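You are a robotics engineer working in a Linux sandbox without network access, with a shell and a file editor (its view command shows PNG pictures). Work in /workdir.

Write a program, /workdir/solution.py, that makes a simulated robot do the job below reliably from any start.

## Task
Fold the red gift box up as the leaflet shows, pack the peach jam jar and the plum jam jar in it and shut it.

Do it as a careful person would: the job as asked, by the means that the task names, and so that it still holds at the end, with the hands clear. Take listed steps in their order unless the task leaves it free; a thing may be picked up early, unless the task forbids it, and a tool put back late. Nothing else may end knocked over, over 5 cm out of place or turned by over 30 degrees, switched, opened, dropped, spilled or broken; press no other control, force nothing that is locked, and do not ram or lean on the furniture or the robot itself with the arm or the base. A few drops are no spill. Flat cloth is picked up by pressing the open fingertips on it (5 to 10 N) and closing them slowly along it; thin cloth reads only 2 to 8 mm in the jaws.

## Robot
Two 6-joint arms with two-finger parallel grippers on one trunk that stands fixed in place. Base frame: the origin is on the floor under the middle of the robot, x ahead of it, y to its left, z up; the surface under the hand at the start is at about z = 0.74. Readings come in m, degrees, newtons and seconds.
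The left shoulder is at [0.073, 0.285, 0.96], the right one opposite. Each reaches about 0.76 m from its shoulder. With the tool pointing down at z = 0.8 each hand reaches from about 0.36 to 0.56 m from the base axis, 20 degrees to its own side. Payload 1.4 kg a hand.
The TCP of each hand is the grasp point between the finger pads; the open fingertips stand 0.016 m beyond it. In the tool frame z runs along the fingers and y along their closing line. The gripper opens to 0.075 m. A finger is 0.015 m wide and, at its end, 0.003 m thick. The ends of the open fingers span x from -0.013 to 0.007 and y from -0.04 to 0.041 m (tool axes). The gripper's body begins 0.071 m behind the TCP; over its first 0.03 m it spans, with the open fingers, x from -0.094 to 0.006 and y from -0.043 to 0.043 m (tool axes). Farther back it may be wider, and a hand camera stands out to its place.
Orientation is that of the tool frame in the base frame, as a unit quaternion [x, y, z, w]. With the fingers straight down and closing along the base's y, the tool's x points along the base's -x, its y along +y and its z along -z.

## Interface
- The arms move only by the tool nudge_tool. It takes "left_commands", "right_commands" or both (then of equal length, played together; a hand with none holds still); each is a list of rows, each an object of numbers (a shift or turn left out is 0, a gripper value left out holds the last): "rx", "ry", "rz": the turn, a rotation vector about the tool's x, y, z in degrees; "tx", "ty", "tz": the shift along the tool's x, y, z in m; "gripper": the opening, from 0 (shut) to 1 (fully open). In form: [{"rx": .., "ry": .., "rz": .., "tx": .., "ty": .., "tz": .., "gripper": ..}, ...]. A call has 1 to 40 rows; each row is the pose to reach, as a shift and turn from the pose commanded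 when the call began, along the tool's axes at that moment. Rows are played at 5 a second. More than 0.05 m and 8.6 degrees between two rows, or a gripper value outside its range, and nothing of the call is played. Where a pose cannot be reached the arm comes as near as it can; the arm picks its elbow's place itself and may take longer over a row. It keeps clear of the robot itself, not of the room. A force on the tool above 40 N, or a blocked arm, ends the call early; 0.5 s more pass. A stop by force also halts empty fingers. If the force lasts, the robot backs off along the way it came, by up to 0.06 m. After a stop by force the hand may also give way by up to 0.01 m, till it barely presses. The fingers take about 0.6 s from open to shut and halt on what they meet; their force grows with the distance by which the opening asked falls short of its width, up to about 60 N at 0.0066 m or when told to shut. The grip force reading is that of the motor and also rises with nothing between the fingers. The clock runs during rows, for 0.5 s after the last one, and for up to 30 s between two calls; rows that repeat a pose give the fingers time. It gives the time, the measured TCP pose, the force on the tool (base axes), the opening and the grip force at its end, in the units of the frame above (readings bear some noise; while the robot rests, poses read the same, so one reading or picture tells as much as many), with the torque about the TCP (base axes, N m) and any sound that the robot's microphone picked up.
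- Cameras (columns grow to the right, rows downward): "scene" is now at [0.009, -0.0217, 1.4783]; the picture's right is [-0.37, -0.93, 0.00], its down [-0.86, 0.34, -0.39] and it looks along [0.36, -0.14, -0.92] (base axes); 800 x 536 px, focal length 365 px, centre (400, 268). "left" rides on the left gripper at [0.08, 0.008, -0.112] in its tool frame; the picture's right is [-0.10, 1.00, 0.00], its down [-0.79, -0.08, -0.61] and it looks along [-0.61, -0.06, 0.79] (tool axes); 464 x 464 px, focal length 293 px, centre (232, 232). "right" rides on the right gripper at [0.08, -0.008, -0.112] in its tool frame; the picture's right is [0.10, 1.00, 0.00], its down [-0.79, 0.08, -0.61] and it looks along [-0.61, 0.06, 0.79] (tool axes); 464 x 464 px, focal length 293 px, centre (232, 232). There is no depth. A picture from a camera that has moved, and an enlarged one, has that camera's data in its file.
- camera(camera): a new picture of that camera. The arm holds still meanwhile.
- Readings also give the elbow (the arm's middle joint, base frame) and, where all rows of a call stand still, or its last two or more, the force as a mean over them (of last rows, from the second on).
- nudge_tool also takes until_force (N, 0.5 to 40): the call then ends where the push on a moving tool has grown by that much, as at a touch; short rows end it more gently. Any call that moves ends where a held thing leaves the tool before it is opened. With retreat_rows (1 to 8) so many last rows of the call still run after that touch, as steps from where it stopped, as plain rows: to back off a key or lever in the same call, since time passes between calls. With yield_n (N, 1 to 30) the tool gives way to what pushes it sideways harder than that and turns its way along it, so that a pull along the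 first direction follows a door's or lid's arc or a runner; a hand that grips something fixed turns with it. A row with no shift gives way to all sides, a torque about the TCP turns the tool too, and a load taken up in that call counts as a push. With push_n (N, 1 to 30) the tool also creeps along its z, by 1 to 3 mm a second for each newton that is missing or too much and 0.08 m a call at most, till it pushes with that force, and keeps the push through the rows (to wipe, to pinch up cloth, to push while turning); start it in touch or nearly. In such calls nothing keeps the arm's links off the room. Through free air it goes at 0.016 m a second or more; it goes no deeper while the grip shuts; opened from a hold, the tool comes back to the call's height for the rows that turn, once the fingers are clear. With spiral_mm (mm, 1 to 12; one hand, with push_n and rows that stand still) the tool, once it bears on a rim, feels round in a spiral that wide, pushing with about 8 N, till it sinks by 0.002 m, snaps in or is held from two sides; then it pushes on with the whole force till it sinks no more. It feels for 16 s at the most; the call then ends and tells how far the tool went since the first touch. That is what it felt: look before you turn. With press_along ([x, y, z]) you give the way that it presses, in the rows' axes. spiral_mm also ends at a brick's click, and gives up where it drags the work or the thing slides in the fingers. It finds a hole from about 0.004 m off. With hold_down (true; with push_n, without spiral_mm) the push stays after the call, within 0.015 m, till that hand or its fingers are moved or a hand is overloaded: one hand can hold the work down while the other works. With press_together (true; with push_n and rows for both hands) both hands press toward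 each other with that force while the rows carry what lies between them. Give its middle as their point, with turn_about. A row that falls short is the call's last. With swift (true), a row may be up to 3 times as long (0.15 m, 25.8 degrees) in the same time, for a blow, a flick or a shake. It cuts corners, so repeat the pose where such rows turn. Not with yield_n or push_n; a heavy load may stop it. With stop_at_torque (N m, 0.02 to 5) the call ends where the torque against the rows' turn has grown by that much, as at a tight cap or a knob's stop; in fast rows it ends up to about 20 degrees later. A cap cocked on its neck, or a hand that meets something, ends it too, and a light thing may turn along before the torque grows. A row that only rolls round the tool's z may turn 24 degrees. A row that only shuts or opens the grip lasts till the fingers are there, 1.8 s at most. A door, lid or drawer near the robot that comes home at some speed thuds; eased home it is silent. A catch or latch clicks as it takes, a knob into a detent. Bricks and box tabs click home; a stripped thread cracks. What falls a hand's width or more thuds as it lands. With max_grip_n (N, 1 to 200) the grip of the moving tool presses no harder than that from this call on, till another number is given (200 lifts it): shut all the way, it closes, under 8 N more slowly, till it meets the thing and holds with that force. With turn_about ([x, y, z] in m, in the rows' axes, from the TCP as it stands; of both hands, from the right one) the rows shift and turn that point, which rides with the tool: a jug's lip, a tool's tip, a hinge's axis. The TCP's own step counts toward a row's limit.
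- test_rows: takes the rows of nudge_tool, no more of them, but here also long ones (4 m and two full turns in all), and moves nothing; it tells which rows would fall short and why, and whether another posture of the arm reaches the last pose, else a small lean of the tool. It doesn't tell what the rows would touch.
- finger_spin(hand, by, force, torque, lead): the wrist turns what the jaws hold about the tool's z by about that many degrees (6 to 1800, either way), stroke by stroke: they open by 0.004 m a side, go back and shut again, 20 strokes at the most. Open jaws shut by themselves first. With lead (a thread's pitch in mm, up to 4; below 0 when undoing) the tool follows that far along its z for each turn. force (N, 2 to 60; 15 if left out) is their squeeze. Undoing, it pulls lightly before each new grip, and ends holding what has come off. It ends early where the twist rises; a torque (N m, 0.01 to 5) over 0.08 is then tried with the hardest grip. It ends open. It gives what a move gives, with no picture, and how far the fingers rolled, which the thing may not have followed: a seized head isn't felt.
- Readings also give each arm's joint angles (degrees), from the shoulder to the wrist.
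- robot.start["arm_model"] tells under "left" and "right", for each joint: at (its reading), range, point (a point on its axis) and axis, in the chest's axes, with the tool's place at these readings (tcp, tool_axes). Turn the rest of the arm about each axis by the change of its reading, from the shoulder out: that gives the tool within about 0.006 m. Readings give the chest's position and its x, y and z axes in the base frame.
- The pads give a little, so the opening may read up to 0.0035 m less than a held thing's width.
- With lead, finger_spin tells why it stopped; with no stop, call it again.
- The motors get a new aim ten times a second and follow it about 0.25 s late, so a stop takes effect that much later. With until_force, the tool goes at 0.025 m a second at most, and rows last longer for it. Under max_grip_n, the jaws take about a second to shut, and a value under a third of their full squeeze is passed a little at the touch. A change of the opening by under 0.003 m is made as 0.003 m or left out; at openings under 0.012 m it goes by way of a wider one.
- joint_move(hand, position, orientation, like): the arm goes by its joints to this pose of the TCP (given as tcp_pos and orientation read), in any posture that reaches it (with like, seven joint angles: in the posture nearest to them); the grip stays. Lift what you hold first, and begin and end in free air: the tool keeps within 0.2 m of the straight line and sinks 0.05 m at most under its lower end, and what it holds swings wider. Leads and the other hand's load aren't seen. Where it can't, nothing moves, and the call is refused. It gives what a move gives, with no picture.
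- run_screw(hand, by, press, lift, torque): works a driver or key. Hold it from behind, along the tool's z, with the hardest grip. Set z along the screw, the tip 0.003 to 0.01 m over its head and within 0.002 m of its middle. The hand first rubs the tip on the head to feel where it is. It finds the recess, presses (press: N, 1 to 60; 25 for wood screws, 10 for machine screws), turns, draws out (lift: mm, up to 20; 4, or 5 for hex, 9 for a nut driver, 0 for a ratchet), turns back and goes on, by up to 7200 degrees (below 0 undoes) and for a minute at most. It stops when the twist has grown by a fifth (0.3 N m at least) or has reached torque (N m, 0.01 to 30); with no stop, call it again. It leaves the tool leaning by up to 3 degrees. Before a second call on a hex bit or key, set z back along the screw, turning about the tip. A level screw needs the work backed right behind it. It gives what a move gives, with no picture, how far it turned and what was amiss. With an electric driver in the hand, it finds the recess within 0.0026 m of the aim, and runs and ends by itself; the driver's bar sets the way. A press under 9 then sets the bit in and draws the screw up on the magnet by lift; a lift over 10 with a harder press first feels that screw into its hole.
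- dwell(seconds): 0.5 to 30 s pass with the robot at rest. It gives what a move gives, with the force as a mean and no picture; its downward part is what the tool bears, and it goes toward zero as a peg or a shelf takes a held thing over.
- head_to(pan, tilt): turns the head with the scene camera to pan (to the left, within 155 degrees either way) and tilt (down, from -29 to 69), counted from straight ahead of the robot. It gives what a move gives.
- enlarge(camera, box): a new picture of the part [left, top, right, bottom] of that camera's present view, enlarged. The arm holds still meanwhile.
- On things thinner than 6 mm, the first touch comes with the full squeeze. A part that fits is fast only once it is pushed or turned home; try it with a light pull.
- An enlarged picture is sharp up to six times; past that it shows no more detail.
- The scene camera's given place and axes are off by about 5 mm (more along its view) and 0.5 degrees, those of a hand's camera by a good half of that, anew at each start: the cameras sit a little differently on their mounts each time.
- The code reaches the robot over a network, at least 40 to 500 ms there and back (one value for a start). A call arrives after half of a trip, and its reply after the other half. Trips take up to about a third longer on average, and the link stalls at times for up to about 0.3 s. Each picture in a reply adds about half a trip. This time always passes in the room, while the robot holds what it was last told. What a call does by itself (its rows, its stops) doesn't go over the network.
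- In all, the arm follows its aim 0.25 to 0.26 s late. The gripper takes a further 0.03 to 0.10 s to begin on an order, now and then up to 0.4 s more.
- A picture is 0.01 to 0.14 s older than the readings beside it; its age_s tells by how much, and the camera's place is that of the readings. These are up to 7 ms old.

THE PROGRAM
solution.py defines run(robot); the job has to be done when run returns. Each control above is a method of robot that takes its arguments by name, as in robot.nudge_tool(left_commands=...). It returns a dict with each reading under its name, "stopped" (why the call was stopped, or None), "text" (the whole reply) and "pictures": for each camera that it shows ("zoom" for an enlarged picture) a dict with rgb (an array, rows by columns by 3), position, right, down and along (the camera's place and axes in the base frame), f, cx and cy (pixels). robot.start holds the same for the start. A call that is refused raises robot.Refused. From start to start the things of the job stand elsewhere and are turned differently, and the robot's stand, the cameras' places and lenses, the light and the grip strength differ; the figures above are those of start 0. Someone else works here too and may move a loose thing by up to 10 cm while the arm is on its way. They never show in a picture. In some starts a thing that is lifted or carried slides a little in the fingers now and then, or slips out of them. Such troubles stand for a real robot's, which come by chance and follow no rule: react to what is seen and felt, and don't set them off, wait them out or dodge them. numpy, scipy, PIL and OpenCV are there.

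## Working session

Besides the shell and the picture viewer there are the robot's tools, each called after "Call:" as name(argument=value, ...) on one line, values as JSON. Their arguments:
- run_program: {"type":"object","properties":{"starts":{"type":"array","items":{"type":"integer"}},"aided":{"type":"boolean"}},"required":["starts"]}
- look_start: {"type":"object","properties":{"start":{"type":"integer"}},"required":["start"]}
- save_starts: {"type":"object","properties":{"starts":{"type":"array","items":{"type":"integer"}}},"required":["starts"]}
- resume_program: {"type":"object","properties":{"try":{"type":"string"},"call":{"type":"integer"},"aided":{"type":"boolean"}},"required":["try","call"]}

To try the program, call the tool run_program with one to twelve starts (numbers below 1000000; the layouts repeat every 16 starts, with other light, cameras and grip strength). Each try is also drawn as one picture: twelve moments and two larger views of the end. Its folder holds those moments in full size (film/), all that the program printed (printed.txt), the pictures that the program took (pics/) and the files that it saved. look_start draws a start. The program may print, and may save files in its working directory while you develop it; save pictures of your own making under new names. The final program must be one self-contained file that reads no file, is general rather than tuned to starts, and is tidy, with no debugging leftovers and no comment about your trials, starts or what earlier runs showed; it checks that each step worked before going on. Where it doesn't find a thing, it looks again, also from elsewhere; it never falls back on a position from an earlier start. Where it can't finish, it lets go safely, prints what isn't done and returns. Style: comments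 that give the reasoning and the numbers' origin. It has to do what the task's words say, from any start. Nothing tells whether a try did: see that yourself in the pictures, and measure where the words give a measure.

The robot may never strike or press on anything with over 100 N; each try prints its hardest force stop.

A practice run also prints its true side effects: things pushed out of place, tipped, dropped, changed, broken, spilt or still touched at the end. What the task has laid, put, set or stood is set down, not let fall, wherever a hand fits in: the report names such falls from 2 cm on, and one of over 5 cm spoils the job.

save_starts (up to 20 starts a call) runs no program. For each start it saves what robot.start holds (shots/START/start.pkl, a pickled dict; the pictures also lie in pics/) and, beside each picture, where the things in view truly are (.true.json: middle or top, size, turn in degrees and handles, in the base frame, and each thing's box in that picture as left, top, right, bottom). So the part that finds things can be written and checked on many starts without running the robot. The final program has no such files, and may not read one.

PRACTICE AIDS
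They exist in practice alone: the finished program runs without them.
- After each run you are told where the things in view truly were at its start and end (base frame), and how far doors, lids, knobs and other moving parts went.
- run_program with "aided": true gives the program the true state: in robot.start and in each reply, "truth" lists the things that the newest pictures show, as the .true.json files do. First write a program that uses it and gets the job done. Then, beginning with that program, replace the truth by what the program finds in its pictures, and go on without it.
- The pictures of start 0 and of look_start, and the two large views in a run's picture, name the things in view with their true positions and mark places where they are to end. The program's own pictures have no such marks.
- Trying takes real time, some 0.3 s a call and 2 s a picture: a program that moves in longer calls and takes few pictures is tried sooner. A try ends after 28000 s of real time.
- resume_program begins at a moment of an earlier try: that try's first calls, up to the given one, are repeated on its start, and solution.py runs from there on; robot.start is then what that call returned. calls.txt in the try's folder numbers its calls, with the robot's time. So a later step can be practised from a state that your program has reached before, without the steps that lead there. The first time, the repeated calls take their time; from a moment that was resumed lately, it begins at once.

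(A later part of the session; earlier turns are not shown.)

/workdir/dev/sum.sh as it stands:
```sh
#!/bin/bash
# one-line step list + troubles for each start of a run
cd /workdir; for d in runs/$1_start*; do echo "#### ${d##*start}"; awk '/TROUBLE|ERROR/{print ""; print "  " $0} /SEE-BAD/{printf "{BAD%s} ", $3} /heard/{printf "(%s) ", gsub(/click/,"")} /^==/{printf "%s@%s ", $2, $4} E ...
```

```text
truly, at the start (base frame, m): red gift box middle [0.434, 0.086, 0.741], turned 155.0 degrees; peach jam jar middle [0.303, 0.28, 0.761], turned 113.0 degrees; red gift box inside top [0.433, 0.082, 0.743], turned 155.0 degrees; plum jam jar middle [0.407, -0.349, 0.761], turned -129.0 degrees; red gift box right front ear middle [0.367, 0.215, 0.741], turned to -0.0 degrees (shut 90.0, open 0.0); red gift box right outer wall middle [0.318, 0.139, 0.741], turned to -0.0 degrees (shut 90.0, open 0.0); red gift box right wall top middle [0.284, 0.154, 0.741], turned to -0.0 degrees (shut 90.0, open 0.0); red gift box right inner wall middle [0.251, 0.17, 0.741], turned to -0.0 degrees (shut 90.0, open 0.0); red gift box tuck flap middle [0.324, -0.155, 0.741], turned to -0.0 degrees (shut 90.0, open 0.0); red gift box lid middle [0.36, -0.077, 0.741], turned to -0.0 degrees (shut 90.0, open 0.0); red gift box front wall middle [0.472, 0.168, 0.741], turned to 0.0 degrees (shut 90.0, open 0.0); red gift box right lid wing middle [0.262, -0.033, 0.741], turned to 0.0 degrees (shut 90.0, open 0.0); red gift box right back ear middle [0.293, 0.053, 0.741], turned to 0.0 degrees (shut 90.0, open 0.0); red gift box back wall middle [0.397, 0.003, 0.741], turned to -0.0 degrees (shut 90.0, open 0.0); red gift box left lid wing middle [0.457, -0.122, 0.741], turned to 0.0 degrees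 (shut 90.0, open 0.0); red gift box left back ear middle [0.502, -0.043, 0.741], turned to 0.0 degrees (shut 90.0, open 0.0)
truly, at the end (base frame, m): red gift box middle [0.41, -0.007, 0.741], turned -94.0 degrees; peach jam jar middle [0.406, 0.029, 0.764], turned 82.0 degrees; red gift box right wall top middle [0.404, -0.097, 0.809], turned to 90.5 degrees (shut 90.0, open 0.0); red gift box left wall top middle [0.416, 0.083, 0.81], turned to 89.7 degrees (shut 90.0, open 0.0); red gift box right front ear middle [0.372, -0.095, 0.774], turned to 89.5 degrees (shut 90.0, open 0.0); red gift box right outer wall middle [0.404, -0.1, 0.776], turned to 89.6 degrees (shut 90.0, open 0.0); red gift box left front ear middle [0.385, 0.085, 0.774], turned to 89.5 degrees (shut 90.0, open 0.0); red gift box right inner wall middle [0.404, -0.093, 0.776], turned to 88.9 degrees (shut 90.0, open 0.0)
truly, parts that move: red gift box right front ear turns from 90 (shut) to 0 (open) degrees: -0 at the start, -55.3 to 165.5 on the way, 89.5 at the end; red gift box right outer wall turns from 90 (shut) to 0 (open) degrees: -0 at the start, -0 to 90.4 on the way, 89.6 at the end; red gift box right wall top turns from 90 (shut) to 0 (open) degrees: -0 at the start, -0 to 99.4 on the way, 90.5 at the end; red gift box right inner wall turns from 90 (shut) to 0 (open) degrees: -0 at the start, -0 to 98.9 on the way, 88.9 at the end; red gift box tuck flap turns from 90 (shut) to 0 (open) degrees: -0 at the start, -0 to 114.7 on the way, 88.2 at the end; red gift box lid turns from 90 (shut) to 0 (open) degrees: -0 at the start, -0.5 to 91.4 on the way, 91.4 at the end; red gift box front wall turns from 90 (shut) to 0 (open) degrees: 0 at the start, 0 to 155.1 on the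 way, 89.3 at the end; red gift box right lid wing turns from 90 (shut) to 0 (open) degrees: 0 at the start, 0 to 172 on the way, 103.2 at the end

start 137: the program ran to its end; ended at 868 s after 352 calls; force stops 0; side effects: none; picture: runs/062_start137/film.png
truly, at the start (base frame, m): red gift box middle [0.267, 0.016, 0.741], turned -110.0 degrees; peach jam jar middle [0.463, 0.341, 0.761], turned -59.0 degrees; red gift box inside top [0.271, 0.015, 0.743], turned -110.0 degrees; plum jam jar middle [0.272, -0.27, 0.761], turned -60.0 degrees; red gift box left wall top middle [0.324, 0.171, 0.741], turned to 0.0 degrees (shut 90.0, open 0.0); red gift box left inner wall middle [0.337, 0.205, 0.741], turned to 0.0 degrees (shut 90.0, open 0.0); red gift box left outer wall middle [0.311, 0.136, 0.741], turned to -0.0 degrees (shut 90.0, open 0.0); red gift box left back ear middle [0.391, 0.093, 0.741], turned to 0.0 degrees (shut 90.0, open 0.0); red gift box right outer wall middle [0.223, -0.104, 0.741], turned to -0.0 degrees (shut 90.0, open 0.0); red gift box right back ear middle [0.311, -0.123, 0.741], turned to 0.0 degrees (shut 90.0, open 0.0); red gift box left front ear middle [0.223, 0.155, 0.741], turned to -0.0 degrees (shut 90.0, open 0.0); red gift box right wall top middle [0.211, -0.139, 0.741], turned to 0.0 degrees (shut 90.0, open 0.0); red gift box back wall middle [0.352, -0.015, 0.741], turned to -0.0 degrees (shut 90.0, open 0.0); red gift box left lid wing middle [0.473, 0.055, 0.741], turned to 0.0 degrees (shut 90.0, open 0.0); red gift box right front ear middle [0.144, -0.061, 0.741], turned to -0.0 degrees (shut 90.0, open 0.0); red gift box right inner wall middle [0.198, -0.173, 0.741], turned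 to 0.0 degrees (shut 90.0, open 0.0)
truly, at the end (base frame, m): red gift box middle [0.401, -0.012, 0.741], turned -93.0 degrees; peach jam jar middle [0.396, 0.024, 0.764], turned -91.0 degrees; red gift box right wall top middle [0.397, -0.102, 0.809], turned to 91.6 degrees (shut 90.0, open 0.0); red gift box right front ear middle [0.365, -0.101, 0.774], turned to 89.5 degrees (shut 90.0, open 0.0); red gift box right outer wall middle [0.397, -0.106, 0.776], turned to 89.6 degrees (shut 90.0, open 0.0); red gift box left wall top middle [0.406, 0.078, 0.81], turned to 89.6 degrees (shut 90.0, open 0.0); red gift box right inner wall middle [0.397, -0.099, 0.776], turned to 87.8 degrees (shut 90.0, open 0.0); red gift box left front ear middle [0.374, 0.079, 0.774], turned to 89.5 degrees (shut 90.0, open 0.0)
truly, parts that move: red gift box left wall top turns from 90 (shut) to 0 (open) degrees: 0 at the start, 0 to 98.4 on the way, 89.6 at the end; red gift box left inner wall turns from 90 (shut) to 0 (open) degrees: 0 at the start, 0 to 110.4 on the way, 89.8 at the end; red gift box left outer wall turns from 90 (shut) to 0 (open) degrees: -0 at the start, -0 to 90.4 on the way, 89.6 at the end; red gift box left back ear turns from 90 (shut) to 0 (open) degrees: 0 at the start, 0 to 172 on the way, 89.5 at the end; red gift box right outer wall turns from 90 (shut) to 0 (open) degrees: -0 at the start, -0 to 90.4 on the way, 89.6 at the end; red gift box right back ear turns from 90 (shut) to 0 (open) degrees: 0 at the start, 0 to 172 on the way, 89.5 at the end; red gift box left front ear turns from 90 (shut) to 0 (open) degrees: -0 at the start, -75.8 to 165.8 on the way, 89.5 at the end; red gift box right wall top turns from 90 (shut) to 0 (open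) degrees: 0 at the start, 0 to 99.4 on the way, 91.6 at the end

start 138: the program ran to its end; ended at 508 s after 182 calls; force stops 0; side effects: none; picture: runs/062_start138/film.png
truly, at the start (base frame, m): red gift box middle [0.473, 0.114, 0.741], turned 180.0 degrees; peach jam jar middle [0.351, 0.377, 0.761], turned -92.0 degrees; red gift box inside top [0.473, 0.11, 0.743], turned 180.0 degrees; plum jam jar middle [0.421, -0.369, 0.761], turned 124.0 degrees; red gift box right lid wing middle [0.365, -0.065, 0.741], turned to 0.0 degrees (shut 90.0, open 0.0); red gift box right back ear middle [0.358, 0.025, 0.741], turned to 0.0 degrees (shut 90.0, open 0.0); red gift box right front ear middle [0.358, 0.203, 0.741], turned to -0.0 degrees (shut 90.0, open 0.0); red gift box tuck flap middle [0.472, -0.151, 0.741], turned to -0.0 degrees (shut 90.0, open 0.0); red gift box lid middle [0.472, -0.066, 0.741], turned to -0.0 degrees (shut 90.0, open 0.0); red gift box right wall top middle [0.308, 0.115, 0.741], turned to 0.0 degrees (shut 90.0, open 0.0); red gift box right outer wall middle [0.346, 0.114, 0.741], turned to -0.0 degrees (shut 90.0, open 0.0); red gift box right inner wall middle [0.271, 0.115, 0.741], turned to 0.0 degrees (shut 90.0, open 0.0); red gift box back wall middle [0.473, 0.023, 0.741], turned to -0.0 degrees (shut 90.0, open 0.0); red gift box front wall middle [0.473, 0.204, 0.741], turned to 0.0 degrees (shut 90.0, open 0.0); red gift box left lid wing middle [0.58, -0.066, 0.741], turned to 0.0 degrees (shut 90.0, open 0.0); red gift box left back ear middle [0.588, 0.024, 0.741], turned to 0.0 degrees (shut 90.0, open 0.0)
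truly, at the end (base frame, m): red gift box middle [0.372, 0.0, 0.741], turned -179.0 degrees; peach jam jar middle [0.35, 0.45, 0.761], turned -92.0 degrees; red gift box inside top [0.372, -0.004, 0.743], turned -179.0 degrees; plum jam jar middle [0.344, -0.449, 0.761], turned 124.0 degrees; red gift box tuck flap middle [0.375, -0.265, 0.742], turned to 0.0 degrees (shut 90.0, open 0.0); red gift box right lid wing middle [0.267, -0.181, 0.742], turned to 0.2 degrees (shut 90.0, open 0.0); red gift box lid middle [0.374, -0.179, 0.742], turned to -0.0 degrees (shut 90.0, open 0.0); red gift box left lid wing middle [0.481, -0.178, 0.742], turned to 0.5 degrees (shut 90.0, open 0.0); red gift box right back ear middle [0.283, -0.09, 0.767], turned to 89.6 degrees (shut 90.0, open 0.0)
truly, parts that move: red gift box right lid wing turns from 90 (shut) to 0 (open) degrees: 0 at the start, 0 to 0.2 on the way, 0.2 at the end; red gift box right back ear turns from 90 (shut) to 0 (open) degrees: 0 at the start, 0 to 172 on the way, 89.6 at the end; red gift box right front ear turns from 90 (shut) to 0 (open) degrees: -0 at the start, -0 to -0 on the way, 0 at the end; red gift box tuck flap turns from 90 (shut) to 0 (open) degrees: -0 at the start, -0 to -0 on the way, 0 at the end; red gift box lid turns from 90 (shut) to 0 (open) degrees: -0 at the start, -0 to 0.1 on the way, -0 at the end; red gift box right wall top turns from 90 (shut) to 0 (open) degrees: 0 at the start, -0.1 to 0 on the way, -0 at the end; red gift box right outer wall turns from 90 (shut) to 0 (open) degrees: -0 at the start, -0 to 0.1 on the way, 0.1 at the end; red gift box right inner wall turns from 90 (shut) to 0 (open) degrees: 0 at the start, -0.1 to 0 on the way, -0 at the end

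start 139: the program ran to its end; ended at 856 s after 364 calls; force stops 0; side effects: none; picture: runs/062_start139/film.png
truly, at the start (base frame, m): red gift box middle [0.411, 0.088, 0.741], turned -87.0 degrees; peach jam jar middle [0.526, 0.279, 0.761], turned -118.0 degrees; red gift box inside top [0.415, 0.088, 0.743], turned -87.0 degrees; plum jam jar middle [0.279, -0.309, 0.761], turned 103.0 degrees; red gift box right front ear middle [0.328, -0.031, 0.741], turned to -0.0 degrees (shut 90.0, open 0.0); red gift box front wall middle [0.321, 0.084, 0.741], turned to 0.0 degrees (shut 90.0, open 0.0); red gift box right outer wall middle [0.417, -0.039, 0.741], turned to -0.0 degrees (shut 90.0, open 0.0); red gift box right wall top middle [0.419, -0.077, 0.741], turned to 0.0 degrees (shut 90.0, open 0.0); red gift box right inner wall middle [0.421, -0.113, 0.741], turned to 0.0 degrees (shut 90.0, open 0.0); red gift box right back ear middle [0.506, -0.023, 0.741], turned to 0.0 degrees (shut 90.0, open 0.0); red gift box left front ear middle [0.317, 0.199, 0.741], turned to -0.0 degrees (shut 90.0, open 0.0); red gift box left inner wall middle [0.401, 0.289, 0.741], turned to 0.0 degrees (shut 90.0, open 0.0); red gift box back wall middle [0.502, 0.092, 0.741], turned to -0.0 degrees (shut 90.0, open 0.0); red gift box left outer wall middle [0.405, 0.215, 0.741], turned to -0.0 degrees (shut 90.0, open 0.0); red gift box left wall top middle [0.403, 0.253, 0.741], turned to 0.0 degrees (shut 90.0, open 0.0); red gift box right lid wing middle [0.596, -0.011, 0.741], turned to 0.0 degrees (shut 90.0, open 0.0)
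truly, at the end (base frame, m): red gift box middle [0.41, 0.009, 0.741], turned -93.0 degrees; peach jam jar middle [0.409, 0.045, 0.764], turned -121.0 degrees; red gift box left wall top middle [0.414, 0.099, 0.81], turned to 89.2 degrees (shut 90.0, open 0.0); red gift box right wall top middle [0.406, -0.081, 0.81], turned to 89.1 degrees (shut 90.0, open 0.0); red gift box left front ear middle [0.382, 0.101, 0.774], turned to 89.5 degrees (shut 90.0, open 0.0); red gift box left outer wall middle [0.414, 0.102, 0.776], turned to 89.6 degrees (shut 90.0, open 0.0); red gift box right front ear middle [0.374, -0.08, 0.774], turned to 89.5 degrees (shut 90.0, open 0.0); red gift box right outer wall middle [0.406, -0.084, 0.776], turned to 89.6 degrees (shut 90.0, open 0.0)
truly, parts that move: red gift box right front ear turns from 90 (shut) to 0 (open) degrees: -0 at the start, -75.9 to 165.3 on the way, 89.5 at the end; red gift box front wall turns from 90 (shut) to 0 (open) degrees: 0 at the start, 0 to 160.7 on the way, 89.3 at the end; red gift box right outer wall turns from 90 (shut) to 0 (open) degrees: -0 at the start, -0.1 to 90.4 on the way, 89.6 at the end; red gift box right wall top turns from 90 (shut) to 0 (open) degrees: 0 at the start, 0 to 99.5 on the way, 89.1 at the end; red gift box right inner wall turns from 90 (shut) to 0 (open) degrees: 0 at the start, 0 to 108.6 on the way, 90.3 at the end; red gift box right back ear turns from 90 (shut) to 0 (open) degrees: 0 at the start, 0 to 172 on the way, 89.5 at the end; red gift box left front ear turns from 90 (shut) to 0 (open) degrees: -0 at the start, -75.9 to 166.6 on the way, 89.5 at the end; red gift box left inner wall turns from 90 (shut) to 0 (open) degrees: 0 at the start, 0 to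 105.5 on the way, 90.2 at the end

start 141: the program ran to its end; ended at 810 s after 361 calls; force stops 0; side effects: none; picture: runs/062_start141/film.png
truly, at the start (base frame, m): red gift box middle [0.393, 0.063, 0.741], turned -83.0 degrees; peach jam jar middle [0.379, 0.373, 0.761], turned 123.0 degrees; red gift box inside top [0.397, 0.063, 0.743], turned -83.0 degrees; plum jam jar middle [0.475, -0.242, 0.761], turned 105.0 degrees; red gift box right front ear middle [0.318, -0.062, 0.741], turned to -0.0 degrees (shut 90.0, open 0.0); red gift box right outer wall middle [0.408, -0.064, 0.741], turned to -0.0 degrees (shut 90.0, open 0.0); red gift box right wall top middle [0.412, -0.101, 0.741], turned to 0.0 degrees (shut 90.0, open 0.0); red gift box right inner wall middle [0.416, -0.137, 0.741], turned to 0.0 degrees (shut 90.0, open 0.0); red gift box front wall middle [0.303, 0.053, 0.741], turned to 0.0 degrees (shut 90.0, open 0.0); red gift box right back ear middle [0.495, -0.041, 0.741], turned to 0.0 degrees (shut 90.0, open 0.0); red gift box back wall middle [0.483, 0.073, 0.741], turned to -0.0 degrees (shut 90.0, open 0.0); red gift box left front ear middle [0.291, 0.167, 0.741], turned to -0.0 degrees (shut 90.0, open 0.0); red gift box right lid wing middle [0.584, -0.023, 0.741], turned to 0.0 degrees (shut 90.0, open 0.0); red gift box left outer wall middle [0.378, 0.19, 0.741], turned to -0.0 degrees (shut 90.0, open 0.0); red gift box lid middle [0.571, 0.084, 0.741], turned to -0.0 degrees (shut 90.0, open 0.0); red gift box left inner wall middle [0.37, 0.263, 0.741], turned to 0.0 degrees (shut 90.0, open 0.0)
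truly, at the end (base frame, m): red gift box middle [0.405, 0.003, 0.741], turned -94.0 degrees; peach jam jar middle [0.399, 0.04, 0.764], turned 118.0 degrees; red gift box right wall top middle [0.398, -0.087, 0.81], turned to 89.7 degrees (shut 90.0, open 0.0); red gift box left wall top middle [0.411, 0.093, 0.81], turned to 89.8 degrees (shut 90.0, open 0.0); red gift box right front ear middle [0.366, -0.084, 0.774], turned to 89.5 degrees (shut 90.0, open 0.0); red gift box right outer wall middle [0.398, -0.09, 0.776], turned to 89.6 degrees (shut 90.0, open 0.0); red gift box left front ear middle [0.38, 0.096, 0.774], turned to 89.5 degrees (shut 90.0, open 0.0); red gift box right inner wall middle [0.398, -0.083, 0.776], turned to 89.7 degrees (shut 90.0, open 0.0)
truly, parts that move: red gift box right front ear turns from 90 (shut) to 0 (open) degrees: -0 at the start, -74.4 to 166.3 on the way, 89.5 at the end; red gift box right outer wall turns from 90 (shut) to 0 (open) degrees: -0 at the start, -0 to 90.4 on the way, 89.6 at the end; red gift box right wall top turns from 90 (shut) to 0 (open) degrees: 0 at the start, 0 to 99.2 on the way, 89.7 at the end; red gift box right inner wall turns from 90 (shut) to 0 (open) degrees: 0 at the start, 0 to 110.4 on the way, 89.7 at the end; red gift box front wall turns from 90 (shut) to 0 (open) degrees: 0 at the start, 0 to 160.3 on the way, 89.4 at the end; red gift box right back ear turns from 90 (shut) to 0 (open) degrees: 0 at the start, 0 to 172 on the way, 89.5 at the end; red gift box back wall turns from 90 (shut) to 0 (open) degrees: -0 at the start, -0.2 to 91.1 on the way, 90.9 at the end; red gift box left front ear turns from 90 (shut) to 0 (open) degrees: -0 at the start, -74.4 to 166.7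 on the way, 89.5 at the end

start 142: the program ran to its end; ended at 1294 s after 490 calls; force stops 0; side effects: none; picture: runs/062_start142/film.png
truly, at the start (base frame, m): red gift box middle [0.374, 0.066, 0.741], turned 176.0 degrees; peach jam jar middle [0.348, 0.435, 0.761], turned -14.0 degrees; red gift box inside top [0.374, 0.062, 0.743], turned 176.0 degrees; plum jam jar middle [0.409, -0.286, 0.761], turned -45.0 degrees; red gift box right front ear middle [0.265, 0.162, 0.741], turned to -0.0 degrees (shut 90.0, open 0.0); red gift box front wall middle [0.38, 0.156, 0.741], turned to 0.0 degrees (shut 90.0, open 0.0); red gift box right outer wall middle [0.247, 0.074, 0.741], turned to -0.0 degrees (shut 90.0, open 0.0); red gift box right back ear middle [0.253, -0.015, 0.741], turned to 0.0 degrees (shut 90.0, open 0.0); red gift box right wall top middle [0.21, 0.077, 0.741], turned to -0.0 degrees (shut 90.0, open 0.0); red gift box right lid wing middle [0.255, -0.106, 0.741], turned to 0.0 degrees (shut 90.0, open 0.0); red gift box right inner wall middle [0.173, 0.079, 0.741], turned to -0.0 degrees (shut 90.0, open 0.0); red gift box back wall middle [0.368, -0.025, 0.741], turned to -0.0 degrees (shut 90.0, open 0.0); red gift box lid middle [0.362, -0.113, 0.741], turned to -0.0 degrees (shut 90.0, open 0.0); red gift box tuck flap middle [0.356, -0.198, 0.741], turned to -0.0 degrees (shut 90.0, open 0.0); red gift box left front ear middle [0.495, 0.147, 0.741], turned to -0.0 degrees (shut 90.0, open 0.0); red gift box left lid wing middle [0.469, -0.12, 0.741], turned to 0.0 degrees (shut 90.0, open 0.0)
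truly, at the end (base frame, m): red gift box middle [0.423, 0.075, 0.741], turned -100.0 degrees; peach jam jar middle [0.406, 0.123, 0.764], turned -55.0 degrees; red gift box inside top [0.427, 0.074, 0.743], turned -100.0 degrees; plum jam jar middle [0.398, 0.044, 0.764], turned -51.0 degrees; red gift box left wall top middle [0.438, 0.164, 0.81], turned to 88.6 degrees (shut 90.0, open 0.0); red gift box left front ear middle [0.408, 0.169, 0.774], turned to 89.5 degrees (shut 90.0, open 0.0); red gift box left lid wing middle [0.435, 0.15, 0.828], turned to 103.2 degrees (shut 90.0, open 0.0); red gift box left outer wall middle [0.439, 0.167, 0.776], turned to 89.6 degrees (shut 90.0, open 0.0); red gift box left inner wall middle [0.438, 0.16, 0.776], turned to 90.8 degrees (shut 90.0, open 0.0); red gift box tuck flap middle [0.375, 0.083, 0.902], turned to 2.8 degrees (shut 90.0, open 0.0); red gift box front wall middle [0.367, 0.084, 0.775], turned to 90.3 degrees (shut 90.0, open 0.0)
truly, parts that move: red gift box right front ear turns from 90 (shut) to 0 (open) degrees: -0 at the start, -73.5 to 167 on the way, 89.5 at the end; red gift box front wall turns from 90 (shut) to 0 (open) degrees: 0 at the start, 0 to 160 on the way, 90.3 at the end; red gift box right outer wall turns from 90 (shut) to 0 (open) degrees: -0 at the start, -0.1 to 90.4 on the way, 89.6 at the end; red gift box right back ear turns from 90 (shut) to 0 (open) degrees: 0 at the start, 0 to 172 on the way, 89.5 at the end; red gift box right wall top turns from 90 (shut) to 0 (open) degrees: -0 at the start, -0 to 99.5 on the way, 89.4 at the end; red gift box right lid wing turns from 90 (shut) to 0 (open) degrees: 0 at the start, 0 to 172 on the way, 103.4 at the end; red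 gift box right inner wall turns from 90 (shut) to 0 (open) degrees: -0 at the start, -0 to 108.3 on the way, 90 at the end; red gift box back wall turns from 90 (shut) to 0 (open) degrees: -0 at the start, -0 to 91.1 on the way, 90.2 at the end
```

```bash
cd /workdir; W=200 dev/sum.sh 062 5; for d in runs/062_start*; do echo -n "${d##*start}: "; grep -E '^left [lr] ' $d/log.txt | tail -1 | grep -o -E '(LW|RW|lid|tuck|LT|RT)=[0-9]+' | tr '\n' ' '; echo; done
```

```text
#### 129
cal@7 Jleft@44 F@53 F@60 slide@79 cal@88 FEl@109 FEl@123 FEr@137 FEr@151 BEl@165 BEr@184 W@203 2) side1@241 2) Pright@268 
  TROUBLE pack_jar Movedthe box has been moved) t630 [pack_jar:1676, carry:1671, confirm:964]
slide@285 Pleft@294 
  TROUBLE pack_jar Movedthe peach jar has been moved) t668 [pack_jar:1676, carry:1664, take_jar:1385]
Pleft@303 Pright@316 L@329 
#### 130
cal@7 Jleft@48 Jright@57 
  TROUBLE shift_jar Movedthe plum jar has been moved) t100 [shift_jar:1418, carry:1411, take_jar:1385]
Jright@66 
  TROUBLE shift_jar Movedthe plum jar has been moved) t121 [shift_jar:1418, carry:1411, take_jar:1385]
Jright@75 F@84 F@103 F@112 slide@131 cal@140 FEl@161 FEl@175 FEr@189 FEr@203 BEr@217 BEl@236 W@250 2) side1@287 2) Pleft@312 Pright@325 L@338 done@372 
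#### 131
cal@7 Jright@44 F@53 F@72 F@81 F@100 slide@119 cal@129 FEl@150 slide@164 FEr@173 {BAD20} slide@187 {BAD22} BEr@196 BEl@215 W@229 {BAD29} 2) side1@267 2) Pleft@292 Pright@305 
  TROUBLE pack_jar Movedthe plum jar has been moved) t746 [pack_jar:1676, carry:1664, take_jar:1385]
Pright@314 L@327 done@360 
#### 133
cal@7 Jleft@44 Jright@53 F@62 F@81 F@90 slide@109 cal@118 FEl@139 FEl@153 FEr@167 FEr@181 BEr@195 W@214 2) side1@252 2) Pleft@277 Pright@290 L@303 done@337 
#### 134
cal@7 Jleft@46 Jright@55 F@64 {BAD4} F@83 slide@102 cal@111 FEl@132 slide@146 FEr@155 slide@169 BEl@178 BEr@197 W@216 2) side1@254 2) Pleft@280 Pright@293 L@306 done@340 
#### 135
cal@7 Jleft@48 Jright@57 F@66 slide@85 cal@94 FEl@115 FEl@129 FEr@143 FEr@157 BEl@171 BEr@190 W@209 2) side1@248 2) {BAD25} Pleft@274 {BAD28} Pright@287 {BAD31} L@300 {BAD33} done@334 
#### 136
cal@7 Jleft@44 
  TROUBLE shift_jar Movedthe peach jar has been moved) t90 [shift_jar:1418, carry:1411, take_jar:1385]
Jleft@53 Jright@62 F@71 slide@90 slide@99 cal@108 FEl@129 FEl@143 FEr@157 FEr@171 BEl@185 BEr@204 W@223 2) side1@262 2) Pleft@287 Pright@300 L@313 done@346 
#### 137
cal@7 Jleft@44 Jright@53 F@62 F@81 {BAD5} F@90 slide@109 cal@118 FEl@140 slide@154 FEr@163 {BAD18} slide@177 BEr@186 BEl@205 W@219 {BAD26} {BAD27} {BAD28} 2) side1@259 2) Pleft@284 Pright@297 
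  TROUBLE pack_jar Movedthe plum jar has been moved) t740 [pack_jar:1676, carry:1664, take_jar:1385]

  TROUBLE retreat Unfitown body) t740 [retreat:1849, let_go:1840]
Pright@305 L@318 done@352 
#### 138
cal@7 Jleft@48 Jright@57 F@66 
  TROUBLE F Failedthe arm fell short) t174 [BE:1449, raise_panel:1442, lift_edge:1236, braced:1191, move:580]
F@83 
  TROUBLE F Failedthe finger is stuck on the edge of the right back ear) t237 [F:1469, BE:1449, raise_panel:1442, fold_over:1275]
F@100 F@108 F@123 F@132 F@151 F@166 F@181 
#### 139
cal@7 Jleft@48 Jright@57 F@66 F@85 F@94 F@103 slide@122 cal@131 FEl@152 FEl@166 FEr@180 FEr@194 BEr@208 BEl@227 W@241 2) side1@278 2) Pleft@305 Pright@318 L@331 done@364 
#### 141
cal@7 Jleft@46 Jright@55 F@64 F@83 F@92 F@101 slide@120 cal@129 FEl@150 FEl@164 FEr@178 FEr@192 BEr@206 BEl@225 W@239 2) side1@276 2) Pleft@301 Pright@314 L@327 done@361 
#### 142
cal@7 Jright@44 F@53 slide@72 cal@81 FEl@102 FEl@116 FEr@130 FEr@144 BEl@158 BEr@177 W@196 2) side1@235 2) Pleft@262 Pright@275 L@288 
  TROUBLE L Failedthe tuck would not bend) t847 [L:1819, hold:1804, first_wing:1809, last_wings:1815, tuck_in:1779]
{BAD33} {BAD35} L@329 L@354 L@379 
  TROUBLE L Failedthe finger has lost the tuck) t1047 [L:1821, last_wings:1815, tuck_in:1783]
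{BAD38} {BAD39} L@403 L@427 
129: 
130: LT=89 LW=100 lid=91 RT=89 RW=103 tuck=88 
131: LT=89 LW=100 lid=91 RT=89 RW=103 tuck=88 
133: LT=89 LW=100 lid=91 RT=90 RW=103 tuck=88 
134: LT=90 LW=100 lid=91 RT=90 RW=103 tuck=88 
135: LT=90 LW=100 lid=91 RT=91 RW=103 tuck=88 
136: LT=90 LW=100 lid=91 RT=90 RW=103 tuck=88 
137: LT=90 LW=99 lid=91 RT=92 RW=103 tuck=88 
138: 
139: LT=89 LW=100 lid=91 RT=89 RW=103 tuck=88 
141: LT=90 LW=100 lid=92 RT=90 RW=103 tuck=88 
142: LT=89 LW=103 lid=59 RT=89 RW=103 
```

```bash
cd /workdir; ls; wc -l dev/*.py solution.py
```

```text
dev
pics
runs
shots
solution.py
start0
     4 dev/all.py
    24 dev/body.py
    49 dev/cal.py
    40 dev/colfit.py
   635 dev/core.py
   108 dev/dry.py
     8 dev/ed.py
    24 dev/ev.py
    14 dev/geo.py
    28 dev/kin.py
   109 dev/model.py
    13 dev/mont.py
    28 dev/pnp.py
     5 dev/r1.py
    15 dev/rect.py
    19 dev/rect2.py
   417 dev/sight.py
   771 dev/steps.py
    11 dev/t1.py
    15 dev/top.py
    95 dev/truth.py
    15 dev/vis.py
  1922 solution.py
  4369 total
```

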